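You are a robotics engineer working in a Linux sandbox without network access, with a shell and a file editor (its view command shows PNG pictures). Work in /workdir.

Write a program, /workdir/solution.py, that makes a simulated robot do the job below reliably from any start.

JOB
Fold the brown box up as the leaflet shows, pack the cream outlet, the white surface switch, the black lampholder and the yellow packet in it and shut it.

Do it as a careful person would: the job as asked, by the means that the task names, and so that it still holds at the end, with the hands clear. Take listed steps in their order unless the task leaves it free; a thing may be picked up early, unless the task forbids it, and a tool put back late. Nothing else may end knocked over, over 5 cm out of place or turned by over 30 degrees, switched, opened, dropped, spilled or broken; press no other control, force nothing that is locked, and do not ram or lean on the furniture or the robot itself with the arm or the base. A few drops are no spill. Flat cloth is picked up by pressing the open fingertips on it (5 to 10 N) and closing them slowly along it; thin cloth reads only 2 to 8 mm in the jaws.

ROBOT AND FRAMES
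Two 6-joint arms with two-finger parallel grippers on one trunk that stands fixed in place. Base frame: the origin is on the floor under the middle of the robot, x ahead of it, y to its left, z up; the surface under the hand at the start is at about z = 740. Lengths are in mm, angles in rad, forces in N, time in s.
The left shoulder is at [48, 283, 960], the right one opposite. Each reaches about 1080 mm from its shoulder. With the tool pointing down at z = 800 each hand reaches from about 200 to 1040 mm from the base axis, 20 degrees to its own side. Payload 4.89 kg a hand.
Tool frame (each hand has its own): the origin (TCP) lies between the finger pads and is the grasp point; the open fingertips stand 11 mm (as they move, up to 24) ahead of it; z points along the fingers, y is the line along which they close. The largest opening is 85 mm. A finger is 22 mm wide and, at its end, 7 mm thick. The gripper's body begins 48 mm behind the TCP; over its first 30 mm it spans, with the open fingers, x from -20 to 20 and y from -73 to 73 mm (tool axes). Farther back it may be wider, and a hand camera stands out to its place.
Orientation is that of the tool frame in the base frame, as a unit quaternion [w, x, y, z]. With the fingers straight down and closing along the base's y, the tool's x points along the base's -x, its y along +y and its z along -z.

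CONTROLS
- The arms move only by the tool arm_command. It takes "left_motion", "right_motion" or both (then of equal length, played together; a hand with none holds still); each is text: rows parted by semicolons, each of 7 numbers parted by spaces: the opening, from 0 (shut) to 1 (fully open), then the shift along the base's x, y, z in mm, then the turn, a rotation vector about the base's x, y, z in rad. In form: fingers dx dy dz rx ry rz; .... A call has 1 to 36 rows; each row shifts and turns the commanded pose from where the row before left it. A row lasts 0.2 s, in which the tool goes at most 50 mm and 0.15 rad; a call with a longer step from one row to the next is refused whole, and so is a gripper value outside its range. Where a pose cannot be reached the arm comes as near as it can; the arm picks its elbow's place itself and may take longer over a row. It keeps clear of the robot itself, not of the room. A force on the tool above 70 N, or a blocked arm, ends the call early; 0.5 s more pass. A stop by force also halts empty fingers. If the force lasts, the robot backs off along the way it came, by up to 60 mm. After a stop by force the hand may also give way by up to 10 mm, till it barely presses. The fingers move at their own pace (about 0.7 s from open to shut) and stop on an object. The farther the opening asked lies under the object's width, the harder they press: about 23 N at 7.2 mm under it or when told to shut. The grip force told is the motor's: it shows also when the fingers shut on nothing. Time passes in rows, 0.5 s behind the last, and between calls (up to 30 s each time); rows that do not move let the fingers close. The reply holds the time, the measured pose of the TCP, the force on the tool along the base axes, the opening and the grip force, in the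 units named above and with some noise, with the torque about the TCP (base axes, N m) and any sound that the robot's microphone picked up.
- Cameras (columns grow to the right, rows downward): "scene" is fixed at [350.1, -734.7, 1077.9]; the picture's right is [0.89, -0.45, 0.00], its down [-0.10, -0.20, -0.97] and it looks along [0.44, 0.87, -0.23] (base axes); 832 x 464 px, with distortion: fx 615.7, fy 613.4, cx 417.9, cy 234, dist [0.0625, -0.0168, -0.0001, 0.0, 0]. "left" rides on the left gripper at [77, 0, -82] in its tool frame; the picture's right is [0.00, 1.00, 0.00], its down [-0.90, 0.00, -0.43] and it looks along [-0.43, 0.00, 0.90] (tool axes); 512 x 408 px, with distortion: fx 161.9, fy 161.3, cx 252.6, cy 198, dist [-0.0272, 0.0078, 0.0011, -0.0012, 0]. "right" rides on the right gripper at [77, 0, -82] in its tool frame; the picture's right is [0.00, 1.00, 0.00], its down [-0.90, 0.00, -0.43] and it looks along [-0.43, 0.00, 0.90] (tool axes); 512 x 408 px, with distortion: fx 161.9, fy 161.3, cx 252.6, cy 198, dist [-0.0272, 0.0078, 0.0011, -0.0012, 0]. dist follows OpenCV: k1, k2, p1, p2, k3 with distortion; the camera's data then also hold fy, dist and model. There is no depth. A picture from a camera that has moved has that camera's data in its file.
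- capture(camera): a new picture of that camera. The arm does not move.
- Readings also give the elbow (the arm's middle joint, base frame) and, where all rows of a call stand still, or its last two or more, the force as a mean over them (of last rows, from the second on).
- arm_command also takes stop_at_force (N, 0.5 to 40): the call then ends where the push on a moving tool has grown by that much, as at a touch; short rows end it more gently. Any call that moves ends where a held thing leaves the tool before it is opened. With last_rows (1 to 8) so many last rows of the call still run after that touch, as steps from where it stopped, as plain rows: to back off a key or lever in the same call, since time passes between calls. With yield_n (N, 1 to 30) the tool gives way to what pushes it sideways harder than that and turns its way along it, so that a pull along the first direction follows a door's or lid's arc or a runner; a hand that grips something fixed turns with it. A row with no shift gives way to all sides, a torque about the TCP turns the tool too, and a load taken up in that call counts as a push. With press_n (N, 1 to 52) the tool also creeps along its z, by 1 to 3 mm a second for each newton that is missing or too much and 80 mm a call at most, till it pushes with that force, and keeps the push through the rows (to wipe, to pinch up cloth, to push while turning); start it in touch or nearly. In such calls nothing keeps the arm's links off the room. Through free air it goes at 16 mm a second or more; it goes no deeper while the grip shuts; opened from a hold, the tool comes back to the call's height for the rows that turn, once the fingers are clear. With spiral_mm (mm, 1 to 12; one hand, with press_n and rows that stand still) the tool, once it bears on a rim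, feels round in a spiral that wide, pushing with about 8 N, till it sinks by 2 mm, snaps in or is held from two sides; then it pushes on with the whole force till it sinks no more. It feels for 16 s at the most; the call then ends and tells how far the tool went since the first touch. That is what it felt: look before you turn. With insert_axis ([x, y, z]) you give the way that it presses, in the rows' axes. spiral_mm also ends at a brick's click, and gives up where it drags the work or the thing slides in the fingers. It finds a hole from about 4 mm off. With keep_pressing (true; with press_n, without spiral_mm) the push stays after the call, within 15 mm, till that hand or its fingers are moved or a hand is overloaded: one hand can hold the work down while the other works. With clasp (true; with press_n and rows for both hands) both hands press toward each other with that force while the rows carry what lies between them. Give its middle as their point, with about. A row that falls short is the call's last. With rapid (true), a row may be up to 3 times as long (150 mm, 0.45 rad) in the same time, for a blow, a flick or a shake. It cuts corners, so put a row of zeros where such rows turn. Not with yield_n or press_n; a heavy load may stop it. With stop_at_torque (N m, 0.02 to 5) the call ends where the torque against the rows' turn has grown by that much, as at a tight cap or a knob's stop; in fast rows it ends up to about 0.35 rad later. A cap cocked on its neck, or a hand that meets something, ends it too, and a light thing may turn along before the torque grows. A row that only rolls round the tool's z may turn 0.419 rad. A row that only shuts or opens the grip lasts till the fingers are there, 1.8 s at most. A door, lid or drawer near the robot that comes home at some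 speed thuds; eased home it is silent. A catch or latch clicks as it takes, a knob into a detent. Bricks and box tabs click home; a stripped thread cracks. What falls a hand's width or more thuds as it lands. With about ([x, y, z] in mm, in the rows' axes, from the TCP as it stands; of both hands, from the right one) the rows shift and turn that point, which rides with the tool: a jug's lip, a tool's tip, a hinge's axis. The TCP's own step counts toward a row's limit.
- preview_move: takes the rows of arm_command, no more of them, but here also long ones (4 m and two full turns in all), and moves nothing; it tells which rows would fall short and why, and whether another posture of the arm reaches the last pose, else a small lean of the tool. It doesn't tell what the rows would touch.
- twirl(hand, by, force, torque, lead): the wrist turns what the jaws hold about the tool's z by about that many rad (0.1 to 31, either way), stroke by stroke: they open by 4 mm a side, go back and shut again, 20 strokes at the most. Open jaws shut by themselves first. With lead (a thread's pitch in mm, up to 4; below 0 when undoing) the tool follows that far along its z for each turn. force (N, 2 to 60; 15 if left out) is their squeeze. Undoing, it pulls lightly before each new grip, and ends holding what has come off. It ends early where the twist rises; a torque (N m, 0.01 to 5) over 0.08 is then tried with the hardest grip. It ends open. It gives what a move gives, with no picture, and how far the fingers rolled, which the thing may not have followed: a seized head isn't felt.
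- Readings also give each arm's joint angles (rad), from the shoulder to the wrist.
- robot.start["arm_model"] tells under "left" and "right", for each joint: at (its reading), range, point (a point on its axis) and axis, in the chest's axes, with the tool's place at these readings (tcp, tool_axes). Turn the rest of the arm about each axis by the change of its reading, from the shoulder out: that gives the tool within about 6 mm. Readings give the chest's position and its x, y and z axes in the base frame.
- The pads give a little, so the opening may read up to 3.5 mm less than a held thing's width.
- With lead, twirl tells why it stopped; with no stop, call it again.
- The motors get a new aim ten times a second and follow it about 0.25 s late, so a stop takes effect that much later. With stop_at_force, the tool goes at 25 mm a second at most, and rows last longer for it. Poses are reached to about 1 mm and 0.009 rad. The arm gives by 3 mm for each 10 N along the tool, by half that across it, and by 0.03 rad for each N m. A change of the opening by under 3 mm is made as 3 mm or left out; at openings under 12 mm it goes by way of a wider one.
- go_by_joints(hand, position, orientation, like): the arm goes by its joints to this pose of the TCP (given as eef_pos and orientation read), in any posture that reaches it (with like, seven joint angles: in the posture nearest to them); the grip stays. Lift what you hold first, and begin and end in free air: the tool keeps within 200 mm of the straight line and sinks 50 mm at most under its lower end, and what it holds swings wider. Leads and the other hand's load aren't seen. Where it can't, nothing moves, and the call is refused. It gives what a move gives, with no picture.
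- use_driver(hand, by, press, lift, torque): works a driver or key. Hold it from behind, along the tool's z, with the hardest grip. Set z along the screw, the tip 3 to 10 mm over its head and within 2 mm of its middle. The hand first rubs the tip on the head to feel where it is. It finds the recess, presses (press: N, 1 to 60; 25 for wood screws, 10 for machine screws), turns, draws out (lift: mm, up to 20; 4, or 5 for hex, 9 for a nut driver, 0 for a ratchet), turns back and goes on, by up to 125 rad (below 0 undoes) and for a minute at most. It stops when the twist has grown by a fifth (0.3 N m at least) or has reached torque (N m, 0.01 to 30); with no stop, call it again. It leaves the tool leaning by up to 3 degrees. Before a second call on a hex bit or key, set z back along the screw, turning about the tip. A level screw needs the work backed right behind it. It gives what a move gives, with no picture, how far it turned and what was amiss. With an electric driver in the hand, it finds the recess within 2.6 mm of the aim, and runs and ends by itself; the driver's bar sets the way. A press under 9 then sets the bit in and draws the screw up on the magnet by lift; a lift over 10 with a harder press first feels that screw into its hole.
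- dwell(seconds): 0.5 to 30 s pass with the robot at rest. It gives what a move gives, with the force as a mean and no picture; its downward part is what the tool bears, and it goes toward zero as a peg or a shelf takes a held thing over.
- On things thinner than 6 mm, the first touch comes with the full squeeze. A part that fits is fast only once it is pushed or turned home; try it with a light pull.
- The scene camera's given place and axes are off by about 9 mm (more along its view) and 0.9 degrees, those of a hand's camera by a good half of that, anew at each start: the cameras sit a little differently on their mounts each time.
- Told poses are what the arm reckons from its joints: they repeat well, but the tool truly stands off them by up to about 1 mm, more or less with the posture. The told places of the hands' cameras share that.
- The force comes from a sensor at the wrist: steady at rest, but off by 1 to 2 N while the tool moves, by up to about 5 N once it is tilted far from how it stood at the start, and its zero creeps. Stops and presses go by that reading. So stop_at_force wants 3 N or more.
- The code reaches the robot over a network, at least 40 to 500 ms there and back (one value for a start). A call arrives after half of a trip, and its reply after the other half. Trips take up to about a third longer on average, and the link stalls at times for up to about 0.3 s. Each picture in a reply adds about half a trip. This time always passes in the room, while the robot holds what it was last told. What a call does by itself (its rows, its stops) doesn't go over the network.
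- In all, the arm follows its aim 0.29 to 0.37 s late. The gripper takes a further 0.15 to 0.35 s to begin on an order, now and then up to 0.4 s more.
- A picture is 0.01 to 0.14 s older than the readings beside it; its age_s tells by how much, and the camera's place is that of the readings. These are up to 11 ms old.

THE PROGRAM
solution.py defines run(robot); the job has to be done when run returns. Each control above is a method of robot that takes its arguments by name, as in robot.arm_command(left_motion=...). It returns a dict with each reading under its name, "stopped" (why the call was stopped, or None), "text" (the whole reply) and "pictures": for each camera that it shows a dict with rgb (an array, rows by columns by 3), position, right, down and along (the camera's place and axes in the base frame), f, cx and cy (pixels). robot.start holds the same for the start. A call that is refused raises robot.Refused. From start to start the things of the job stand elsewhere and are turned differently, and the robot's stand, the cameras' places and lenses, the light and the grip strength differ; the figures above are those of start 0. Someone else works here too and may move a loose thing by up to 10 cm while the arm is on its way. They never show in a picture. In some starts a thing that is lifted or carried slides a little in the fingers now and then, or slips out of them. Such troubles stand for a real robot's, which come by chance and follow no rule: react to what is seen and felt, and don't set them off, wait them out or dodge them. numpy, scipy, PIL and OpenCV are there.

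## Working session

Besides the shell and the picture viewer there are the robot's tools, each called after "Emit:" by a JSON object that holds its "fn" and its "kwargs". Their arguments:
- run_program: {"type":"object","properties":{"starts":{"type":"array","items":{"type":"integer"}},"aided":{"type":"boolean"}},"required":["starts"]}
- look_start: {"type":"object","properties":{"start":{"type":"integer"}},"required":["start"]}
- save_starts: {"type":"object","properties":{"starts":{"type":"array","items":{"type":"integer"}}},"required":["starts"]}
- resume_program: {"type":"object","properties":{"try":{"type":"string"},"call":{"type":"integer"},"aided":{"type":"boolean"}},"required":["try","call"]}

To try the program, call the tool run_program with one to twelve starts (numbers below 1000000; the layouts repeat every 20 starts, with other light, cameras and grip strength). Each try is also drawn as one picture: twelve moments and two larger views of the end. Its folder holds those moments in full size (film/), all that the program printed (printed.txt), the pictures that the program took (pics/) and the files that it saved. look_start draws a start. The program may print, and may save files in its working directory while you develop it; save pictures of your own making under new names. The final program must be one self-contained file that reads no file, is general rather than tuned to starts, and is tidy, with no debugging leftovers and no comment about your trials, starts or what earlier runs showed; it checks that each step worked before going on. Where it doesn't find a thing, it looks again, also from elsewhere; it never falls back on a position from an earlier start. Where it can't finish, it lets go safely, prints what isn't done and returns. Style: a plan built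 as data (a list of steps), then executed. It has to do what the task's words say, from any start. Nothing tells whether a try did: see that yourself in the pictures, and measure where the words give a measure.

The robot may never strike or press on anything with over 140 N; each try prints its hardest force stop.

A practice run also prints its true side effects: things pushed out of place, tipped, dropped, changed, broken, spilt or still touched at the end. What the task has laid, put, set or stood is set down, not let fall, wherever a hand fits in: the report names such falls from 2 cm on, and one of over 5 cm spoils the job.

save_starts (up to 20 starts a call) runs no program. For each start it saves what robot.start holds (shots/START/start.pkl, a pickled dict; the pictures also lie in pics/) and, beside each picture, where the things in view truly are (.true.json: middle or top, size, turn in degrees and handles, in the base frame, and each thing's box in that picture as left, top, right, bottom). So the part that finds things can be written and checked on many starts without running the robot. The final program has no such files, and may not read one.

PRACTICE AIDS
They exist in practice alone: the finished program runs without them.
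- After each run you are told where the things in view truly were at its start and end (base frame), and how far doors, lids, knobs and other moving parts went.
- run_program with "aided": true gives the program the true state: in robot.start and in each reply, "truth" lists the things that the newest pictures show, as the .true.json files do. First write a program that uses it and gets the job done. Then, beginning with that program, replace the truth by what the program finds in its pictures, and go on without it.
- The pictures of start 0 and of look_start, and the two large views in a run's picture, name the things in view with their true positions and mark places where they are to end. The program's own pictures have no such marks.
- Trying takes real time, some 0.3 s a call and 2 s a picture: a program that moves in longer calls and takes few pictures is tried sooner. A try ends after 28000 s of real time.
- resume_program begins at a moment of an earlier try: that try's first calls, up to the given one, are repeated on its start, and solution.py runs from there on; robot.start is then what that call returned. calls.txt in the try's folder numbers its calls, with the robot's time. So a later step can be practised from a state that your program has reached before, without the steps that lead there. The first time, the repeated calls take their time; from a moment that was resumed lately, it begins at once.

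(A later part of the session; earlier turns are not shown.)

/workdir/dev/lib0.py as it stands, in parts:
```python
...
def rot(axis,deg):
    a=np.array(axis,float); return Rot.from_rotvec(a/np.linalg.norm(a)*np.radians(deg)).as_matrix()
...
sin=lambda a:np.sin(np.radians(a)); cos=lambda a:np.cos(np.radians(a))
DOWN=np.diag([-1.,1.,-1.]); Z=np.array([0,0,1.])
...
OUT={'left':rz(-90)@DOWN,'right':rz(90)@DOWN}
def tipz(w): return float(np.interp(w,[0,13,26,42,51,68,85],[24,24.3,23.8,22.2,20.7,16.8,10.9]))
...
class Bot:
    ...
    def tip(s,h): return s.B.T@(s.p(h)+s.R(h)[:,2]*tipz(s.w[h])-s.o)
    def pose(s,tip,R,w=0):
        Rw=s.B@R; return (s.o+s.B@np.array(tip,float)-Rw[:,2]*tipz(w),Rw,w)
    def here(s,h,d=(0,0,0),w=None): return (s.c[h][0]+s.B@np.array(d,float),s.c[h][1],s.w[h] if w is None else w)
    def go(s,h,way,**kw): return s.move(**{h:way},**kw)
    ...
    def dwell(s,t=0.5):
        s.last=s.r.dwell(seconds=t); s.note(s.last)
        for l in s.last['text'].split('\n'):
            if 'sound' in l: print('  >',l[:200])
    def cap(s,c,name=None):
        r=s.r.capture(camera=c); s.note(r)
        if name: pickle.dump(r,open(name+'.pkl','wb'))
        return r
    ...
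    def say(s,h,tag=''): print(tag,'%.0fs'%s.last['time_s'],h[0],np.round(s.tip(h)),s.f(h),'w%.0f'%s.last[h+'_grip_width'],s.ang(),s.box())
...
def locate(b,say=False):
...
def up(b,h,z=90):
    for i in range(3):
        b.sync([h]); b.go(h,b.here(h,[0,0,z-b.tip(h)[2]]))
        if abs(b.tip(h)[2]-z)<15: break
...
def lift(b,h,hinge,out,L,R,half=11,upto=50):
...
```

Emit:
{"fn": "resume_program", "kwargs": {"try": "021_start0", "call": 94, "aided": true}}

```text
start 0: the program ran to its end; ended at 245 s after 28 calls; force stops 0; side effects: set box is still touched; picture: runs/022_start0/film.png
truly, at the start (base frame, mm): brown box middle [719.0, 238.0, 741.0], turned -98.0 degrees; cream outlet middle [730.0, -35.0, 765.0], turned -90.0 degrees; brown box inside top [721.0, 238.0, 743.0], turned -98.0 degrees; white surface switch middle [730.0, -127.0, 763.0], turned -90.0 degrees; black lampholder middle [625.0, -35.0, 766.0], turned -90.0 degrees; yellow packet middle [625.0, -127.0, 761.0], turned -90.0 degrees; small black board middle [680.0, -80.0, 745.0], turned -90.0 degrees; brown box inner wall middle [559.0, 262.0, 741.0], turned to -0.0 degrees (shut 90.0, open 0.0); card box leaflet middle [946.0, -180.0, 873.0], turned -88.0 degrees; brown box wall top middle [586.0, 258.0, 741.0], turned to -0.0 degrees (shut 90.0, open 0.0); brown box front wall middle [614.0, 254.0, 741.0], turned to -0.0 degrees (shut 90.0, open 0.0); brown box right front ear middle [596.0, 139.0, 741.0], turned to -0.0 degrees (shut 90.0, open 0.0); brown box left front ear middle [630.0, 368.0, 741.0], turned to -0.0 degrees (shut 90.0, open 0.0); white face plate middle [790.0, -495.0, 757.0], turned -90.0 degrees; brown box right side middle [702.0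, 123.0, 741.0], turned to 0.0 degrees (shut 90.0, open 0.0); brown box left side middle [736.0, 353.0, 741.0], turned to 0.0 degrees (shut 90.0, open 0.0)
truly, at the end (base frame, mm): brown box middle [577.0, 220.0, 741.0], turned -91.0 degrees; cream outlet middle [730.0, -35.0, 765.0], turned -90.0 degrees; brown box inside top [579.0, 220.0, 743.0], turned -91.0 degrees; white surface switch middle [730.0, -127.0, 763.0], turned -90.0 degrees; black lampholder middle [625.0, -35.0, 766.0], turned -90.0 degrees; yellow packet middle [625.0, -127.0, 761.0], turned -90.0 degrees; brown box right back ear middle [655.0, 151.0, 770.0], turned to 88.5 degrees (shut 90.0, open 0.0); brown box back wall middle [683.0, 218.0, 741.0], turned to 0.0 degrees (shut 90.0, open 0.0); brown box right side middle [576.0, 125.0, 766.0], turned to 81.2 degrees (shut 90.0, open 0.0); brown box left front ear middle [500.0, 287.0, 770.0], turned to 89.3 degrees (shut 90.0, open 0.0); brown box left back ear middle [657.0, 286.0, 770.0], turned to 88.1 degrees (shut 90.0, open 0.0); brown box front wall middle [471.0, 222.0, 741.0], turned to -0.0 degrees (shut 90.0, open 0.0); brown box right front ear middle [498.0, 155.0, 770.0], turned to 89.8 degrees (shut 90.0, open 0.0); brown box wall top middle [443.0, 222.0, 742.0], turned to 0.5 degrees (shut 90.0, open 0.0); brown box left side middle [579.0, 315.0, 766.0], turned to 82.0 degrees (shut 90.0, open 0.0); brown box inner wall middle [416.0, 223.0, 742.0], turned to 0.8 degrees (shut 90.0, open 0.0)
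truly, parts that move: brown box inner wall turns from 90 (shut) to 0 (open) degrees: -0 at the start, -0.5 to 0.8 on the way, 0.8 at the end; brown box wall top turns from 90 (shut) to 0 (open) degrees: -0 at the start, -0.9 to 0.6 on the way, 0.5 at the end; brown box front wall turns from 90 (shut) to 0 (open) degrees: -0 at the start, -0 to -0 on the way, -0 at the end; brown box right front ear turns from 90 (shut) to 0 (open) degrees: -0 at the start, -1.1 to 158 on the way, 89.8 at the end; brown box left front ear turns from 90 (shut) to 0 (open) degrees: -0 at the start, -0.9 to 157.5 on the way, 89.3 at the end; brown box right side turns from 90 (shut) to 0 (open) degrees: 0 at the start, 0 to 92.1 on the way, 81.2 at the end; brown box left side turns from 90 (shut) to 0 (open) degrees: 0 at the start, 0 to 92.1 on the way, 82 at the end; brown box right back ear turns from 90 (shut) to 0 (open) degrees: -1.1 at the start, -1.1 to 155.4 on the way, 88.5 at the end
box [575.8 219.2] -1.1
e -2.9381519707217194
 218s l [-198.   30.   43.] [ 0.  -0.3 -0.1] w42 Ls=82 Rs=81 Lf=89 Rf=90 Lb=88 Rb=88 [1. 1. 1.] y0 t0
(22, 35, 13) 220s l [-176.   30.   62.] [ 0.1 -0.1 -0.4] w42 Ls=82 Rs=81 Lf=89 Rf=90 Lb=88 Rb=88 [1. 1. 1.] y0 t0
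(28, 60, 13) 222s l [-148.   30.   68.] [ 0.   0.  -0.3] w42 Ls=82 Rs=81 Lf=89 Rf=90 Lb=88 Rb=88 [1. 1. 1.] y0 t0
(-145, 52, 20) 224s l [-125.   30.   59.] [-0.4  0.5  0.6] w42 Ls=82 Rs=81 Lf=89 Rf=90 Lb=88 Rb=88 [1. 1. 1.] y0 t0
(-125, 48, 30) 226s l [-107.   30.   58.] [-0.6  0.6  0.1] w42 Ls=82 Rs=81 Lf=89 Rf=90 Lb=88 Rb=88 [1. 1. 1.] y0 t0
(-100, 44, 30) 228s l [-82.  30.  54.] [-0.2  0.2  0.5] w42 Ls=82 Rs=81 Lf=89 Rf=90 Lb=88 Rb=88 [1. 1. 1.] y0 t0
(-88, 40, 30) 229s l [-70.  30.  50.] [-0.3  0.9  0.2] w42 Ls=82 Rs=81 Lf=89 Rf=90 Lb=88 Rb=88 [1. 1. 1.] y0 t0
(-84, 32, 30) 231s l [-66.  30.  43.] [-0.3  0.6  0.7] w42 Ls=82 Rs=81 Lf=89 Rf=90 Lb=88 Rb=88 [1. 1. 1.] y0 t0
(-84, 24, 25) 232s l [-65.  30.  33.] [-0.3  0.8  0.3] w42 Ls=82 Rs=81 Lf=89 Rf=90 Lb=88 Rb=88 [1. 1. 1.] y0 t0
(-84, 20, 12) 234s l [-63.  30.  25.] [-0.2  0.4  0.1] w42 Ls=82 Rs=81 Lf=89 Rf=90 Lb=88 Rb=88 [1. 1. 1.] y0 t0
(-84, 20, 0) 236s l [-63.  30.  20.] [-0.1 -0.1  0.2] w42 Ls=82 Rs=81 Lf=89 Rf=90 Lb=88 Rb=88 [1. 1. 1.] y0 t0
(-84, 20, 0, 32) 238s l [-68.  30.  20.] [-0.1 -0.2  0.1] w32 Ls=82 Rs=81 Lf=89 Rf=90 Lb=88 Rb=88 [1. 1. 1.] y0 t0
(-84, 20, 0, 22) 239s l [-73.  30.  20.] [ 0.5 -0.3  0.1] w22 Ls=82 Rs=81 Lf=89 Rf=90 Lb=88 Rb=88 [1. 1. 1.] y0 t0
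(-84, 20, 0, 15) 240s l [-76.  29.  20.] [ 0.5 -0.3  0.2] w15 Ls=82 Rs=81 Lf=89 Rf=90 Lb=88 Rb=88 [1. 1. 1.] y0 t0
(-84, 20, 0, 10) 242s l [-79.  30.  20.] [ 0.4  0.4 -0.6] w10 Ls=82 Rs=81 Lf=89 Rf=90 Lb=88 Rb=88 [1. 1. 1.] y0 t0
 245s l [-79.  30.  90.] [ 0.4  0.  -0.1] w22 Ls=82 Rs=81 Lf=89 Rf=90 Lb=88 Rb=88 [1. 1. 1.] y0 t0
```

```bash
cd /workdir; cat > dev/e2.py <<'EOF'
def run(robot):
    b=Bot(robot); locate(b); b.cap('scene'); locate(b,True); h='left'; w=42; y=30
    b.go('right',b.here('right'),hold=3,press_n=35,keep_pressing=True)
    R=lambda t:ry(-t)@OUT[h]
    Q=lambda x,z:b.pose([x-11,y,z],DOWN)
    O=lambda x,z,t,w=w:b.pose([x+w/2*cos(t),y,z+w/2*sin(t)],R(t),w)
    b.go(h,[Q(-195,60),Q(-195,8)]); b.go(h,Q(-195,-4),step=2,stop_at_force=4); z0=b.tip(h)[2]
    b.go(h,Q(-175,z0),step=1,stop_at_force=4); e=b.tip(h)[0]+11+184.3; print('e',e)
    def E(F,T,I,d=2):
        A=np.cumsum([F,T,I]); Ls=np.array([49.3,6.5,46.8-d]); return -81.7+e-Ls@cos(A),z0+Ls@sin(A)
    b.go(h,[Q(*E(*a)) for a in [(0,0,0,3.5),(0,0,0,3.5),(4,2,2,3.5),(9,5,5,3),(13,9,9),(17,13,12)]],step=5); b.say(h)
    for a in [(22,35,13),(28,60,13),(40,65,13),(55,65,13),(70,65,13),(80,65,13)]:
        b.go(h,Q(*E(*a)),step=5); b.say(h,str(a))
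    b.dwell(5)
    b.go(h,[Q(-120,95),Q(-150,100)],step=15); b.say(h)
    b.go(h,O(-170,75,20)); b.go(h,O(-170,55,20)); b.say(h)
    for p in [(-145,52,25),(-125,48,30),(-100,44,30),(-88,40,30),(-84,32,30),(-84,24,25),(-84,20,12),(-84,20,0),(-84,20,0,32),(-84,20,0,22),(-84,20,0,15),(-84,20,0,10)]:
        b.go(h,O(*p),step=8,turn=0.07,hold=2); b.say(h,str(p))
    b.cap('scene'); b.cap('right'); b.cap('left')
    b.go(h,O(-90,20,0,22),hold=3); up(b,h); b.say(h); b.cap('scene'); b.cap('right'); b.cap('left')
EOF
cat dev/lib0.py dev/e2.py > solution.py
```

```text
(no output)
```

Emit:
{"fn": "resume_program", "kwargs": {"try": "021_start0", "call": 94, "aided": true}}

```text
start 0: the program ran to its end; ended at 267 s after 36 calls; force stops 0; side effects: set box is still touched; picture: runs/023_start0/film.png
truly, at the start (base frame, mm): brown box middle [719.0, 238.0, 741.0], turned -98.0 degrees; cream outlet middle [730.0, -35.0, 765.0], turned -90.0 degrees; brown box inside top [721.0, 238.0, 743.0], turned -98.0 degrees; white surface switch middle [730.0, -127.0, 763.0], turned -90.0 degrees; black lampholder middle [625.0, -35.0, 766.0], turned -90.0 degrees; yellow packet middle [625.0, -127.0, 761.0], turned -90.0 degrees; small black board middle [680.0, -80.0, 745.0], turned -90.0 degrees; brown box inner wall middle [559.0, 262.0, 741.0], turned to -0.0 degrees (shut 90.0, open 0.0); card box leaflet middle [946.0, -180.0, 873.0], turned -88.0 degrees; brown box wall top middle [586.0, 258.0, 741.0], turned to -0.0 degrees (shut 90.0, open 0.0); brown box front wall middle [614.0, 254.0, 741.0], turned to -0.0 degrees (shut 90.0, open 0.0); brown box right front ear middle [596.0, 139.0, 741.0], turned to -0.0 degrees (shut 90.0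, open 0.0); brown box left front ear middle [630.0, 368.0, 741.0], turned to -0.0 degrees (shut 90.0, open 0.0); white face plate middle [790.0, -495.0, 757.0], turned -90.0 degrees; brown box right side middle [702.0, 123.0, 741.0], turned to 0.0 degrees (shut 90.0, open 0.0); brown box left side middle [736.0, 353.0, 741.0], turned to 0.0 degrees (shut 90.0, open 0.0)
truly, at the end (base frame, mm): brown box middle [576.0, 220.0, 741.0], turned -91.0 degrees; cream outlet middle [730.0, -35.0, 765.0], turned -90.0 degrees; brown box inside top [578.0, 220.0, 743.0], turned -91.0 degrees; white surface switch middle [730.0, -127.0, 763.0], turned -90.0 degrees; black lampholder middle [625.0, -35.0, 766.0], turned -90.0 degrees; yellow packet middle [625.0, -127.0, 761.0], turned -90.0 degrees; brown box right back ear middle [655.0, 151.0, 770.0], turned to 88.5 degrees (shut 90.0, open 0.0); brown box inner wall middle [485.0, 221.0, 800.0], turned to 37.6 degrees (shut 90.0, open 0.0); brown box back wall middle [683.0, 219.0, 741.0], turned to 0.1 degrees (shut 90.0, open 0.0); brown box right side middle [575.0, 125.0, 766.0], turned to 81.2 degrees (shut 90.0, open 0.0); brown box wall top middle [465.0, 221.0, 783.0], turned to 55.7 degrees (shut 90.0, open 0.0); brown box left front ear middle [498.0, 287.0, 770.0], turned to 89.0 degrees (shut 90.0, open 0.0); brown box front wall middle [479.0, 221.0, 761.0], turned to 50.7 degrees (shut 90.0, open 0.0); brown box left back ear middle [656.0, 287.0, 770.0], turned to 88.1 degrees (shut 90.0, open 0.0); brown box right front ear middle [497.0, 155.0, 770.0], turned to 89.0 degrees (shut 90.0, open 0.0); brown box left side middle [577.0, 315.0, 766.0], turned to 82.0 degrees (shut 90.0, open 0.0)
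truly, parts that move: brown box inner wall turns from 90 (shut) to 0 (open) degrees: -0 at the start, -0 to 69.5 on the way, 37.6 at the end; brown box wall top turns from 90 (shut) to 0 (open) degrees: -0 at the start, -0 to 96.8 on the way, 55.7 at the end; brown box front wall turns from 90 (shut) to 0 (open) degrees: -0 at the start, -0 to 91.3 on the way, 50.7 at the end; brown box right front ear turns from 90 (shut) to 0 (open) degrees: -0 at the start, -0 to 107.7 on the way, 89 at the end; brown box left front ear turns from 90 (shut) to 0 (open) degrees: -0 at the start, -0 to 105.9 on the way, 89 at the end; brown box right side turns from 90 (shut) to 0 (open) degrees: 0 at the start, 0 to 90 on the way, 81.2 at the end; brown box left side turns from 90 (shut) to 0 (open) degrees: 0 at the start, 0 to 90 on the way, 82 at the end; brown box right back ear turns from 90 (shut) to 0 (open) degrees: 88.5 at the start, 88.5 to 88.5 on the way, 88.5 at the end
 60, 13) 224s l [-131.   30.   70.] [-3.   0.6  0.6] w0 F=22 T=64 I=13 Ls=82 Rs=81 Lf=89 Rf=90 Lb=88 Rb=88 [1. 1. 1.] y0 t0
(40, 65, 13) 226s l [-111.   30.   74.] [-2.7  0.2  0.7] w0 F=33 T=73 I=12 Ls=82 Rs=81 Lf=89 Rf=90 Lb=88 Rb=88 [1. 1. 1.] y0 t0
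(55, 65, 13) 227s l [-91.  30.  76.] [-2.5 -1.1  1.4] w0 F=47 T=76 I=11 Ls=82 Rs=81 Lf=89 Rf=90 Lb=88 Rb=88 [1. 1. 1.] y0 t0
(70, 65, 13) 229s l [-70.  30.  73.] [-1.7 -0.   1.8] w0 F=63 T=78 I=10 Ls=82 Rs=81 Lf=89 Rf=90 Lb=88 Rb=88 [1. 1. 1.] y0 t0
(80, 65, 13) 230s l [-57.  29.  67.] [-1.3 -0.8  2. ] w0 F=73 T=80 I=9 Ls=82 Rs=81 Lf=91 Rf=93 Lb=88 Rb=88 [1. 1. 1.] y0 t0
 239s l [-161.   29.  101.] [0.3 0.  0. ] w0 F=39 T=46 Ls=82 Rs=81 Lf=89 Rf=90 Lb=88 Rb=88 [2. 1. 1.] y0 t0
 243s l [-151.   30.   63.] [-0.4  0.2  1.9] w42 F=25 T=63 I=4 Ls=82 Rs=81 Lf=89 Rf=90 Lb=88 Rb=88 [2. 1. 1.] y0 t0
(-145, 52, 25) 244s l [-127.   30.   61.] [-1.3 -0.1  1.4] w42 F=45 T=62 I=4 Ls=82 Rs=81 Lf=89 Rf=90 Lb=88 Rb=88 [2. 1. 1.] y0 t0
(-125, 48, 30) 246s l [-107.   30.   59.] [-1.5  1.7  2.2] w42 F=58 T=67 I=4 Ls=82 Rs=81 Lf=89 Rf=90 Lb=88 Rb=88 [2. 1. 1.] y0 t0
(-100, 44, 30) 248s l [-83.  30.  54.] [-2.2 -0.7  2.2] w42 F=77 T=71 I=5 Ls=82 Rs=81 Lf=89 Rf=90 Lb=88 Rb=88 [2. 1. 1.] y0 t0
(-88, 40, 30) 250s l [-71.  30.  51.] [-1.8  0.4  2.4] w42 F=87 T=70 I=5 Ls=83 Rs=82 Lf=100 Rf=102 Lb=88 Rb=88 [2. 1. 1.] y0 t0
(-84, 32, 30) 251s l [-66.  30.  45.] [-0.4 -0.7  6.4] w43 F=91 T=73 I=8 Ls=85 Rs=85 Lf=106 Rf=108 Lb=88 Rb=88 [2. 1. 1.] y0 t0
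(-84, 24, 25) 253s l [-64.  30.  40.] [-2.8  0.1 17.5] w45 F=91 T=74 I=22 Ls=88 Rs=88 Lf=106 Rf=108 Lb=88 Rb=88 [2. 1. 1.] y0 t0
(-84, 20, 12) 255s l [-63.  30.  26.] [1.3 0.4 4.3] w44 F=89 T=91 I=40 Ls=89 Rs=89 Lf=91 Rf=91 Lb=88 Rb=88 [2. 1. 1.] y0 t0
(-84, 20, 0) 257s l [-62.  30.  20.] [2.7 0.1 1.3] w43 F=88 T=93 I=41 Ls=89 Rs=89 Lf=90 Rf=90 Lb=88 Rb=88 [2. 1. 1.] y0 t0
(-84, 20, 0, 32) 258s l [-67.  31.  20.] [4.6 1.1 1.2] w33 F=88 T=96 I=47 Ls=90 Rs=90 Lf=90 Rf=90 Lb=88 Rb=88 [2. 1. 1.] y0 t0
(-84, 20, 0, 22) 260s l [-72.  30.  20.] [ 5.8 -0.9  1. ] w23 F=89 T=97 I=61 Ls=90 Rs=90 Lf=90 Rf=90 Lb=88 Rb=88 [2. 1. 1.] y0 t0
(-84, 20, 0, 15) 261s l [-72.  30.  21.] [13.3  0.4  1.2] w20 F=89 T=96 I=63 Ls=90 Rs=90 Lf=90 Rf=90 Lb=88 Rb=88 [1. 1. 1.] y0 t0
(-84, 20, 0, 10) 263s l [-73.  30.  21.] [16.1 -1.3  0. ] w20 F=89 T=93 I=67 Ls=90 Rs=90 Lf=90 Rf=90 Lb=88 Rb=88 [1. 1. 1.] y0 t0
 266s l [-80.  30.  88.] [ 0.5 -0.2 -0.6] w22 F=51 T=56 I=38 Ls=82 Rs=81 Lf=89 Rf=89 Lb=88 Rb=88 [0. 1. 1.] y0 t0
```

```bash
cd /workdir && grep -n "" runs/023_start0/calls.txt | tail -16 | tr '\n' ';'; cat > dev/e3.py <<'EOF'
def run(robot):
    b=Bot(robot); locate(b); b.cap('scene'); locate(b,True); h='left'; w=42; y=30
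    b.go('right',b.here('right'),hold=3,press_n=35,keep_pressing=True)
    R=lambda t:ry(-t)@OUT[h]
    O=lambda x,z,t,w=w:b.pose([x+w/2*cos(t),y,z+w/2*sin(t)],R(t),w)
    b.say(h)
    for p in [(-84,14,0,32),(-84,7,0,30),(-84,7,0,24),(-84,7,0,18),(-84,7,0,12),(-84,7,0,6),(-82,7,0,0)]:
        b.go(h,O(*p),step=8,turn=0.07,hold=4); b.say(h,str(p)); print(b.last['left_grasp_force'])
    b.cap('scene'); b.cap('right'); b.cap('left')
    b.go(h,O(-90,7,0,22),hold=3); up(b,h); b.say(h); b.cap('scene'); b.cap('right'); b.cap('left')
EOF
cat dev/lib0.py dev/e3.py > solution.py
```

```text
115:115 251.2 s arm_command;116:116 252.7 s arm_command;117:117 254.6 s arm_command;118:118 257.0 s arm_command;119:119 258.4 s arm_command;120:120 259.9 s arm_command;121:121 261.2 s arm_command;122:122 262.6 s arm_command;123:123 262.6 s capture;124:124 262.7 s capture;125:125 262.8 s capture;126:126 265.3 s arm_command;127:127 266.4 s arm_command;128:128 266.5 s capture;129:129 266.6 s capture;130:130 266.7 s capture;
```

Emit:
{"fn": "resume_program", "kwargs": {"try": "023_start0", "call": 119, "aided": true}}

```text
start 0: the program ran to its end; ended at 277 s after 17 calls; force stops 0; side effects: set box is still touched; picture: runs/024_start0/film.png
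truly, at the start (base frame, mm): brown box middle [719.0, 238.0, 741.0], turned -98.0 degrees; cream outlet middle [730.0, -35.0, 765.0], turned -90.0 degrees; brown box inside top [721.0, 238.0, 743.0], turned -98.0 degrees; white surface switch middle [730.0, -127.0, 763.0], turned -90.0 degrees; black lampholder middle [625.0, -35.0, 766.0], turned -90.0 degrees; yellow packet middle [625.0, -127.0, 761.0], turned -90.0 degrees; small black board middle [680.0, -80.0, 745.0], turned -90.0 degrees; brown box inner wall middle [559.0, 262.0, 741.0], turned to -0.0 degrees (shut 90.0, open 0.0); card box leaflet middle [946.0, -180.0, 873.0], turned -88.0 degrees; brown box wall top middle [586.0, 258.0, 741.0], turned to -0.0 degrees (shut 90.0, open 0.0); brown box front wall middle [614.0, 254.0, 741.0], turned to -0.0 degrees (shut 90.0, open 0.0); brown box right front ear middle [596.0, 139.0, 741.0], turned to -0.0 degrees (shut 90.0, open 0.0); brown box left front ear middle [630.0, 368.0, 741.0], turned to -0.0 degrees (shut 90.0, open 0.0); white face plate middle [790.0, -495.0, 757.0], turned -90.0 degrees; brown box right side middle [702.0, 123.0, 741.0], turned to 0.0 degrees (shut 90.0, open 0.0); brown box left side middle [736.0, 353.0, 741.0], turned to 0.0 degrees (shut 90.0, open 0.0)
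truly, at the end (base frame, mm): brown box middle [577.0, 221.0, 741.0], turned -91.0 degrees; cream outlet middle [730.0, -35.0, 765.0], turned -90.0 degrees; brown box inside top [579.0, 221.0, 743.0], turned -91.0 degrees; white surface switch middle [730.0, -127.0, 763.0], turned -90.0 degrees; black lampholder middle [625.0, -35.0, 766.0], turned -90.0 degrees; yellow packet middle [625.0, -127.0, 761.0], turned -90.0 degrees; brown box right back ear middle [655.0, 155.0, 767.0], turned to 88.5 degrees (shut 90.0, open 0.0); brown box wall top middle [498.0, 222.0, 791.0], turned to 78.0 degrees (shut 90.0, open 0.0); brown box back wall middle [683.0, 220.0, 741.0], turned to 0.0 degrees (shut 90.0, open 0.0); brown box right side middle [576.0, 129.0, 766.0], turned to 88.6 degrees (shut 90.0, open 0.0); brown box inner wall middle [502.0, 221.0, 768.0], turned to 101.0 degrees (shut 90.0, open 0.0); brown box front wall middle [495.0, 222.0, 766.0], turned to 89.6 degrees (shut 90.0, open 0.0); brown box left back ear middle [657.0, 284.0, 767.0], turned to 88.1 degrees (shut 90.0, open 0.0); brown box right front ear middle [498.0, 159.0, 767.0], turned to 89.6 degrees (shut 90.0, open 0.0); brown box left side middle [578.0, 313.0, 766.0], turned to 88.8 degrees (shut 90.0, open 0.0); brown box lid middle [784.0, 218.0, 742.0], turned to -0.0 degrees (shut 90.0, open 0.0)
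truly, parts that move: brown box inner wall turns from 90 (shut) to 0 (open) degrees: -0 at the start, -0 to 108.5 on the way, 101 at the end; brown box wall top turns from 90 (shut) to 0 (open) degrees: -0 at the start, -0 to 97.4 on the way, 78 at the end; brown box front wall turns from 90 (shut) to 0 (open) degrees: -0 at the start, -0 to 91.3 on the way, 89.6 at the end; brown box right front ear turns from 90 (shut) to 0 (open) degrees: -0 at the start, -0 to 107.7 on the way, 89.6 at the end; brown box left front ear turns from 90 (shut) to 0 (open) degrees: -0 at the start, -0 to 105.9 on the way, 89.6 at the end; brown box right side turns from 90 (shut) to 0 (open) degrees: 0 at the start, 0 to 90 on the way, 88.6 at the end; brown box left side turns from 90 (shut) to 0 (open) degrees: 0 at the start, 0 to 90 on the way, 88.8 at the end; brown box right back ear turns from 90 (shut) to 0 (open) degrees: 88.5 at the start, 88.5 to 88.5 on the way, 88.5 at the end
box [577.6 220.4] -1.1
 261s l [-69.  29.  20.] [4.5 1.3 1. ] w33 F=88 T=96 I=47 Ls=90 Rs=90 Lf=90 Rf=90 Lb=88 Rb=88 [ 0. -0.  1.] y0 t0
(-84, 14, 0, 32) 263s l [-69.  30.  14.] [ 1.9 -0.2  3. ] w33 F=88 T=97 I=52 Ls=90 Rs=90 Lf=90 Rf=90 Lb=88 Rb=88 [ 0. -0.  1.] y0 t0
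1.2
(-84, 7, 0, 30) 265s l [-70.  30.   8.] [ 2.4 -0.3  3.5] w30 F=89 T=97 I=59 Ls=90 Rs=90 Lf=90 Rf=90 Lb=88 Rb=88 [ 0. -0.  1.] y0 t0
1.3
(-84, 7, 0, 24) 267s l [-71.  30.   7.] [ 9.3 -0.6 -0.2] w26 F=89 T=97 I=62 Ls=90 Rs=90 Lf=90 Rf=90 Lb=88 Rb=88 [ 0. -0.  1.] y0 t0
4.3
(-84, 7, 0, 18) 268s l [-73.  30.   7.] [ 9.7 -1.8  0. ] w22 F=89 T=85 I=79 Ls=90 Rs=90 Lf=90 Rf=90 Lb=88 Rb=88 [-1. -0.  1.] y0 t0
10.5
(-84, 7, 0, 12) 270s l [-75.  30.   7.] [10.1 -0.6  0.1] w16 F=89 T=74 I=96 Ls=89 Rs=89 Lf=90 Rf=90 Lb=88 Rb=88 [-1. -0.  1.] y0 t0
11.6
(-84, 7, 0, 6) 272s l [-79.  30.   8.] [10.5 -1.   2. ] w10 F=90 T=72 I=108 Ls=89 Rs=89 Lf=90 Rf=90 Lb=88 Rb=88 [-1.  1.  1.] y0 t0
11.6
(-82, 7, 0, 0) 274s l [-79.  30.   8.] [10.3 -1.1  1.6] w10 F=90 T=72 I=108 Ls=89 Rs=89 Lf=90 Rf=90 Lb=88 Rb=88 [-1.  1.  1.] y0 t0
11.5
 277s l [-81.  30.  91.] [ 0.2 -0.4 -0.2] w22 F=90 T=78 I=101 Ls=89 Rs=89 Lf=90 Rf=90 Lb=88 Rb=88 [-1.  1.  1.] y0 t0
```

```bash
cd /workdir && tail -1 runs/024_start0/calls.txt; cat > dev/e3.py <<'EOF'
def run(robot):
    b=Bot(robot); locate(b); b.cap('scene'); locate(b,True); h='left'; y=0
    b.go(h,b.pose([-77,10,62],OUT[h],0)); b.go(h,b.pose([-77,10,45],OUT[h],0),step=2,stop_at_force=5); b.say(h)
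    for n in (10,20,30,40):
        b.go(h,b.here(h),hold=5,press_n=n); b.say(h,n); print([k for k in b.last if not k.startswith(('left','right','chest'))], [l for l in b.last['text'].split('\n') if not l.startswith(('left','right','chest'))])
    up(b,h); b.say(h); up(b,'right'); b.cap('scene'); b.cap('right'); b.cap('left'); b.say(h)
EOF
cat dev/lib0.py dev/e3.py > solution.py
```

```text
136 277.0 s capture
```

Emit:
{"fn": "resume_program", "kwargs": {"try": "024_start0", "call": 136, "aided": true}}

```text
start 0: the program ran to its end; ended at 294 s after 14 calls; force stops 0; side effects: none; picture: runs/025_start0/film.png
truly, at the start (base frame, mm): brown box middle [719.0, 238.0, 741.0], turned -98.0 degrees; cream outlet middle [730.0, -35.0, 765.0], turned -90.0 degrees; brown box inside top [721.0, 238.0, 743.0], turned -98.0 degrees; white surface switch middle [730.0, -127.0, 763.0], turned -90.0 degrees; black lampholder middle [625.0, -35.0, 766.0], turned -90.0 degrees; yellow packet middle [625.0, -127.0, 761.0], turned -90.0 degrees; small black board middle [680.0, -80.0, 745.0], turned -90.0 degrees; brown box inner wall middle [559.0, 262.0, 741.0], turned to -0.0 degrees (shut 90.0, open 0.0); card box leaflet middle [946.0, -180.0, 873.0], turned -88.0 degrees; brown box wall top middle [586.0, 258.0, 741.0], turned to -0.0 degrees (shut 90.0, open 0.0); brown box front wall middle [614.0, 254.0, 741.0], turned to -0.0 degrees (shut 90.0, open 0.0); brown box right front ear middle [596.0, 139.0, 741.0], turned to -0.0 degrees (shut 90.0, open 0.0); brown box left front ear middle [630.0, 368.0, 741.0], turned to -0.0 degrees (shut 90.0, open 0.0); white face plate middle [790.0, -495.0, 757.0], turned -90.0 degrees;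 brown box right side middle [702.0, 123.0, 741.0], turned to 0.0 degrees (shut 90.0, open 0.0); brown box left side middle [736.0, 353.0, 741.0], turned to 0.0 degrees (shut 90.0, open 0.0)
truly, at the end (base frame, mm): brown box middle [577.0, 221.0, 742.0], turned -91.0 degrees; cream outlet middle [730.0, -35.0, 765.0], turned -90.0 degrees; brown box inside top [579.0, 221.0, 743.0], turned -91.0 degrees; white surface switch middle [730.0, -127.0, 763.0], turned -90.0 degrees; black lampholder middle [625.0, -35.0, 766.0], turned -90.0 degrees; yellow packet middle [625.0, -127.0, 761.0], turned -90.0 degrees; brown box wall top middle [499.0, 222.0, 790.0], turned to 91.8 degrees (shut 90.0, open 0.0); brown box inner wall middle [502.0, 222.0, 766.0], turned to 87.4 degrees (shut 90.0, open 0.0); brown box front wall middle [495.0, 222.0, 766.0], turned to 89.4 degrees (shut 90.0, open 0.0); brown box right back ear middle [655.0, 156.0, 766.0], turned to 88.5 degrees (shut 90.0, open 0.0); brown box right side middle [576.0, 129.0, 766.0], turned to 89.5 degrees (shut 90.0, open 0.0); brown box right front ear middle [498.0, 159.0, 766.0], turned to 89.6 degrees (shut 90.0, open 0.0); brown box back wall middle [683.0, 220.0, 742.0], turned to 0.0 degrees (shut 90.0, open 0.0); brown box left back ear middle [657.0, 284.0, 766.0], turned to 88.1 degrees (shut 90.0, open 0.0); brown box left side middle [578.0, 312.0, 766.0], turned to 89.5 degrees (shut 90.0, open 0.0); brown box lid middle [784.0, 218.0, 742.0], turned to -0.0 degrees (shut 90.0, open 0.0)
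truly, parts that move: brown box inner wall turns from 90 (shut) to 0 (open) degrees: -0 at the start, -0 to 108.5 on the way, 87.4 at the end; brown box wall top turns from 90 (shut) to 0 (open) degrees: -0 at the start, -0 to 97.4 on the way, 91.8 at the end; brown box front wall turns from 90 (shut) to 0 (open) degrees: -0 at the start, -0 to 90.6 on the way, 89.4 at the end; brown box right front ear turns from 90 (shut) to 0 (open) degrees: -0 at the start, -0 to 90.8 on the way, 89.6 at the end; brown box left front ear turns from 90 (shut) to 0 (open) degrees: -0 at the start, -0 to 89.9 on the way, 89.6 at the end; brown box right side turns from 90 (shut) to 0 (open) degrees: 0 at the start, 0 to 90 on the way, 89.5 at the end; brown box left side turns from 90 (shut) to 0 (open) degrees: 0 at the start, 0 to 90 on the way, 89.5 at the end; brown box right back ear turns from 90 (shut) to 0 (open) degrees: 88.5 at the start, 88.5 to 88.5 on the way, 88.5 at the end
box [576.8 220.8] -0.7
  > heard: click, click
 281s l [-77.  10.  53.] [0.6 0.1 2. ] w0 F=90 T=81 I=98 Ls=89 Rs=89 Rf=90 Lb=88 Rb=88 [0. 0. 1.] y-0 t0
10 283s l [-77.  10.  52.] [0.1 1.  9.6] w0 F=90 T=81 I=98 Ls=89 Rs=89 Rf=90 Lb=88 Rb=88 [0. 0. 1.] y-0 t0
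['stopped', 'text', 'time_s', 'truth', 'pictures'] ['time_s: 282.8']
20 285s l [-76.  10.  52.] [-1.6  1.6 19.5] w0 F=90 T=84 I=95 Ls=89 Rs=89 Rf=91 Lb=88 Rb=88 [0. 0. 1.] y-0 t0
['stopped', 'text', 'time_s', 'truth', 'pictures'] ['time_s: 284.8']
30 287s l [-76.  11.  51.] [-4.4  2.1 29.5] w0 F=91 T=89 I=90 Ls=89 Rs=89 Rf=91 Lb=88 Rb=88 [0. 0. 1.] y-0 t0
['stopped', 'text', 'time_s', 'truth', 'pictures'] ['time_s: 286.7']
40 289s l [-76.  11.  51.] [-6.7  2.8 40.7] w0 F=91 T=92 I=88 Ls=90 Rs=90 Rf=91 Lb=88 Rb=88 [0. 0. 1.] y-0 t0
['stopped', 'text', 'time_s', 'truth', 'pictures'] ['time_s: 288.6']
 290s l [-77.  11.  91.] [ 0.4 -0.2  0.1] w0 F=89 T=92 I=87 Ls=90 Rs=90 Rf=90 Lb=88 Rb=88 [0. 0. 1.] y-0 t0
 293s l [-76.  11.  90.] [ 0.4 -0.1 -0.2] w0 F=89 T=92 I=87 Ls=90 Rs=90 Rf=90 Lb=88 Rb=88 [0. 0. 2.] y-0 t0
```

```bash
cd /workdir
tail -1 runs/025_start0/calls.txt; python - <<'EOF'
import json,glob,numpy as np
for s in range(20):
    T={}
    for f in glob.glob(f'shots/{s}/pics/*.true.json'):
        for t in json.load(open(f))['things']: T[t['name']]=t
    g=lambda n:(T[n].get('centre')[:2],T[n]['yaw']) if n in T else None
    print(s,'box',g('brown box'),'board',g('small black board'),'leaf',g('card box leaflet'),[ (n,T[n]['centre'][:2]) for n in T if not n.startswith('brown') and n not in('small black board','card box leaflet','cream outlet','white surface switch','black lampholder','yellow packet')])
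EOF
```

```text
150 293.5 s capture
0 box ([719.0, 238.0], -98.0) board ([680.0, -80.0], -90.0) leaf ([946.0, -180.0], -88.0) [('white face plate', [790.0, -495.0])]
1 box ([487.0, 47.0], -92.0) board None leaf None [('white face plate', [590.0, -645.0])]
2 box ([623.0, 174.0], -86.0) board ([616.0, -171.0], -118.0) leaf None []
3 box ([683.0, 255.0], -106.0) board ([722.0, -90.0], -21.0) leaf None []
4 box ([496.0, 105.0], -93.0) board None leaf None [('white face plate', [590.0, -595.0]), ('black module frame', [710.0, -595.0])]
5 box ([547.0, 238.0], -92.0) board ([625.0, -82.0], 99.0) leaf ([869.0, -185.0], -88.0) []
6 box ([572.0, 191.0], -83.0) board ([503.0, -97.0], 24.0) leaf ([789.0, -197.0], -85.0) [('black module frame', [760.0, -495.0]), ('white face plate', [640.0, -495.0])]
7 box ([503.0, 207.0], -81.0) board ([499.0, -137.0], -159.0) leaf ([824.0, -172.0], -100.0) [('white face plate', [640.0, -495.0]), ('black module frame', [760.0, -495.0])]
8 box ([671.0, 130.0], -100.0) board ([640.0, -223.0], -49.0) leaf None []
9 box ([683.0, 150.0], -120.0) board ([678.0, -177.0], 168.0) leaf None []
10 box ([678.0, 210.0], -88.0) board ([715.0, -72.0], -80.0) leaf None []
11 box ([685.0, 244.0], 30.0) board None leaf ([919.0, -188.0], -108.0) [('white face plate', [740.0, -495.0])]
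12 box ([548.0, 36.0], -91.0) board ([567.0, -289.0], 80.0) leaf None []
13 box ([641.0, 284.0], -97.0) board ([644.0, -62.0], 178.0) leaf None []
14 box ([462.0, 131.0], -102.0) board ([521.0, -218.0], -17.0) leaf ([822.0, -241.0], -86.0) [('white face plate', [590.0, -595.0]), ('black module frame', [710.0, -595.0])]
15 box ([674.0, 127.0], -117.0) board ([680.0, -180.0], -90.0) leaf None []
16 box ([526.0, 266.0], -98.0) board ([506.0, -11.0], 86.0) leaf ([753.0, -126.0], -96.0) [('white face plate', [590.0, -445.0]), ('blue work t-shirt', [823.0, 574.0])]
17 box ([594.0, 176.0], -77.0) board None leaf None []
18 box ([560.0, 146.0], -95.0) board ([608.0, -153.0], -87.0) leaf ([894.0, -207.0], -97.0) [('blue work t-shirt', [923.0, 474.0])]
19 box ([603.0, 178.0], 18.0) board ([608.0, -190.0], 86.0) leaf None [('white face plate', [740.0, -545.0])]
```

```bash
cd /workdir
cat >> dev/lib0.py <<'EOF'
BASE={'left':np.array([60,420.]),'right':np.array([60,-420.])}
def lp(b,h,tip,R,w=0):
    t=b.o+b.B@np.array(tip,float); Rw=b.B@R; u=t[:2]-Rw[:2,2]*266-BASE[h]; d=np.linalg.norm(u); u/=d
    if d>880: Rw=rot([u[1],-u[0],0],np.degrees(np.arcsin((d-880)/266)))@Rw
    return (t-Rw[:,2]*tipz(w),Rw,w)
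def hold2(b,h,xy,R=None,n=35,w=60):
    if R is None:
        u=b.B.T@np.r_[(b.o+b.B@np.r_[xy,0])[:2]-BASE[h],0]; R=rz(np.degrees(np.arctan2(u[1],u[0])))@DOWN
    b.go(h,[lp(b,h,[*xy,90],R,w),lp(b,h,[*xy,12],R,w)])
    b.go(h,lp(b,h,[*xy,-5],R,w),step=2,stop_at_force=5)
    b.go(h,b.here(h),hold=5,press_n=n,keep_pressing=True,insert_axis=[0,0,-1]); locate(b); b.say(h,'hold')
def arc2(b,h,hinge,out,L,R,a0,a1,half=11,r=30):
    hinge=np.array([*hinge,0.]); out=np.array([*out,0.]); W=[]
    for a in np.linspace(a0,a1,int(abs(a1-a0)/10)+2):
        s,c=sin(a),cos(a)
        W.append(lp(b,h,hinge+out*((L if a<90 else r)*c+half+1.35*s)+Z*max(1,min(L*s-10,r*s+1.35*(1-c)) if a<90 else r*s+1.35*(1-c)),R))
    return W
def flapfold(b,h,hinge,out,L,R,peak,wait=10):
    lift(b,h,hinge,out,L,R); b.cap(h)
    b.go(h,arc2(b,h,hinge,out,L,R,50,peak)); b.dwell(wait); b.say(h,'peak')
    b.go(h,arc2(b,h,hinge,out,L,R,peak,55)); b.say(h); b.go(h,lp(b,h,[*b.tip(h)[:2],90],R))
EOF
cat > dev/e3.py <<'EOF'
def run(robot):
    b=Bot(robot); locate(b); b.cap('scene'); locate(b,True)
    b.go('left',b.pose([250,150,90],OUT['left']))
    hold2(b,'right',(170,-45))
    flapfold(b,'left',(245,87.5),(0,1),40.5,OUT['left'],160)
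    R=rz(180)@DOWN
    b.go('left',[b.pose([345,40,90],OUT['left'])]); b.go('left',lp(b,'left',[345,40,90],R))
    flapfold(b,'left',(283.6,40),(1,0),41.2,R,170)
    up(b,'right'); b.go('right',lp(b,'right',[195,-150,90],OUT['right']))
    hold2(b,'left',(225,45),OUT['left'])
    flapfold(b,'right',(195,-87.5),(0,-1),40.5,OUT['right'],160)
    up(b,'left'); b.cap('scene'); b.cap('left'); b.say('left')
EOF
cat dev/lib0.py dev/e3.py > solution.py
```

```text
(no output)
```

Emit:
{"fn": "resume_program", "kwargs": {"try": "025_start0", "call": 150, "aided": true}}

```text
start 0: the program ran to its end; ended at 412 s after 47 calls; force stops 1, the hardest at 92 N; side effects: none; picture: runs/026_start0/film.png
truly, at the start (base frame, mm): brown box middle [719.0, 238.0, 741.0], turned -98.0 degrees; cream outlet middle [730.0, -35.0, 765.0], turned -90.0 degrees; brown box inside top [721.0, 238.0, 743.0], turned -98.0 degrees; white surface switch middle [730.0, -127.0, 763.0], turned -90.0 degrees; black lampholder middle [625.0, -35.0, 766.0], turned -90.0 degrees; yellow packet middle [625.0, -127.0, 761.0], turned -90.0 degrees; small black board middle [680.0, -80.0, 745.0], turned -90.0 degrees; brown box inner wall middle [559.0, 262.0, 741.0], turned to -0.0 degrees (shut 90.0, open 0.0); card box leaflet middle [946.0, -180.0, 873.0], turned -88.0 degrees; brown box wall top middle [586.0, 258.0, 741.0], turned to -0.0 degrees (shut 90.0, open 0.0); brown box front wall middle [614.0, 254.0, 741.0], turned to -0.0 degrees (shut 90.0, open 0.0); brown box right front ear middle [596.0, 139.0, 741.0], turned to -0.0 degrees (shut 90.0, open 0.0); brown box left front ear middle [630.0, 368.0, 741.0], turned to -0.0 degrees (shut 90.0, open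 0.0); white face plate middle [790.0, -495.0, 757.0], turned -90.0 degrees; brown box right side middle [702.0, 123.0, 741.0], turned to 0.0 degrees (shut 90.0, open 0.0); brown box left side middle [736.0, 353.0, 741.0], turned to 0.0 degrees (shut 90.0, open 0.0)
truly, at the end (base frame, mm): brown box middle [579.0, 223.0, 742.0], turned -92.0 degrees; cream outlet middle [730.0, -35.0, 765.0], turned -90.0 degrees; brown box inside top [580.0, 223.0, 743.0], turned -92.0 degrees; white surface switch middle [730.0, -127.0, 763.0], turned -90.0 degrees; black lampholder middle [625.0, -35.0, 766.0], turned -90.0 degrees; yellow packet middle [625.0, -127.0, 761.0], turned -90.0 degrees; brown box left lid wing middle [791.0, 303.0, 760.0], turned to 95.1 degrees (shut 90.0, open 0.0); brown box right lid wing middle [787.0, 131.0, 760.0], turned to 92.2 degrees (shut 90.0, open 0.0); brown box lid middle [786.0, 217.0, 741.0], turned to 0.0 degrees (shut 90.0, open 0.0); brown box lid flap middle [882.0, 215.0, 743.0], turned to 3.8 degrees (shut 90.0, open 0.0); brown box right back ear middle [656.0, 157.0, 766.0], turned to 88.4 degrees (shut 90.0, open 0.0); brown box back wall middle [685.0, 220.0, 742.0], turned to -0.1 degrees (shut 90.0, open 0.0); brown box left back ear middle [660.0, 285.0, 766.0], turned to 88.0 degrees (shut 90.0, open 0.0); brown box right side middle [576.0, 131.0, 766.0], turned to 89.4 degrees (shut 90.0, open 0.0); small black board middle [680.0, -80.0, 745.0], turned -90.0 degrees; brown box left side middle [581.0, 315.0, 766.0], turned to 89.4 degrees (shut 90.0, open 0.0)
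truly, parts that move: brown box inner wall turns from 90 (shut) to 0 (open) degrees: -0 at the start, -0 to 101 on the way, 87.4 at the end; brown box wall top turns from 90 (shut) to 0 (open) degrees: -0 at the start, -0 to 91.8 on the way, 91.8 at the end; brown box front wall turns from 90 (shut) to 0 (open) degrees: -0 at the start, -0 to 90.6 on the way, 89.4 at the end; brown box right front ear turns from 90 (shut) to 0 (open) degrees: -0 at the start, -0 to 90.8 on the way, 89.6 at the end; brown box left front ear turns from 90 (shut) to 0 (open) degrees: -0 at the start, -0 to -0 on the way, -0 at the end; brown box right side turns from 90 (shut) to 0 (open) degrees: 0 at the start, 0 to 89.5 on the way, 89.4 at the end; brown box left side turns from 90 (shut) to 0 (open) degrees: 0 at the start, 0 to 89.5 on the way, 89.4 at the end; brown box right back ear turns from 90 (shut) to 0 (open) degrees: 88.5 at the start, 88.4 to 88.5 on the way, 88.4 at the end
 -0.3] w0 I=87 Ls=90 Rs=90 Lb=88 Rb=88 Lw=95 [2. 2. 2.] y-1 t0
  > stops so far: 1, the hardest at 92 N
  > stops so far: 1, the hardest at 92 N
  > left hand out of reach, approached as far as the arm can: row 12 (row 12: joint 6 at its end (1 is at the shoulder); short by 1.0 mm and 0.07 rad)
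  > stops so far: 1, the hardest at 92 N
  > stops so far: 1, the hardest at 92 N
  > stops so far: 1, the hardest at 92 N
  > stops so far: 1, the hardest at 92 N
  > stops so far: 1, the hardest at 92 N
  > stops so far: 1, the hardest at 92 N
lift z0.1 e3.0 [ 0.4  0.  -0.4]
  > left hand out of reach, approached as far as the arm can: row 1 (row 1: joint 6 at its end (1 is at the shoulder); short by 8.0 mm and 0.052 rad)
  > stops so far: 1, the hardest at 92 N
peak 364s l [326.  36.  26.] [ 0.6 -0.2  0. ] w0 I=87 Ls=90 Rs=90 Lb=88 Rb=88 Lw=95 flap=4 [2. 2. 2.] y-1 t0
  > left hand out of reach, approached as far as the arm can: row 1 (row 1: joint 6 at its end (1 is at the shoulder); short by 11.0 mm and 0.017 rad)
  > stops so far: 1, the hardest at 92 N
 365s l [306.  35.  21.] [ 0.1 -0.2  0. ] w0 I=87 Ls=90 Rs=90 Lb=88 Rb=88 Lw=95 flap=4 [2. 2. 2.] y-1 t0
  > left hand out of reach, approached as far as the arm can: row 2 (row 2: joint 6 at its end (1 is at the shoulder); short by 35.0 mm and 0.052 rad)
  > stops so far: 1, the hardest at 92 N
  > stops so far: 1, the hardest at 92 N
  > stops so far: 1, the hardest at 92 N
  > stops so far: 1, the hardest at 92 N
  > stops so far: 1, the hardest at 92 N
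  > stops so far: 1, the hardest at 92 N
  > stops so far: 1, the hardest at 92 N
hold 378s l [223.  47.   1.] [-5.   2.1 33.2] w64 Ls=90 Rs=90 Lb=88 Rb=88 Lw=95 flap=4 [-0. -0.  2.] y-0 t0
  > stops so far: 1, the hardest at 92 N
  > stops so far: 1, the hardest at 92 N
  > stops so far: 1, the hardest at 92 N
  > stops so far: 1, the hardest at 92 N
  > stops so far: 1, the hardest at 92 N
lift z-0.1 e-0.3 [ -1.3 -10.7   4. ]
  > stops so far: 1, the hardest at 92 N
peak 405s r [195. -71.  15.] [ 0.5 -0.5  3.4] w0 Ls=89 Rs=89 Lb=88 Rb=88 Lw=95 Rw=154 flap=4 [ 1. -0.  2.] y-0 t0
  > stops so far: 1, the hardest at 92 N
 408s r [ 195. -123.   24.] [ 0.2  0.6 -0.2] w0 Ls=89 Rs=89 Lb=88 Rb=88 Lw=95 Rw=92 flap=4 [ 1. -0.  2.] y-0 t0
  > stops so far: 1, the hardest at 92 N
  > stops so far: 1, the hardest at 92 N
  > stops so far: 1, the hardest at 92 N
 412s l [222.  46.  90.] [ 0.4 -0.1  0.4] w59 Ls=89 Rs=89 Lb=88 Rb=88 Lw=95 Rw=92 flap=4 [ 1. -0.  2.] y-0 t0
```

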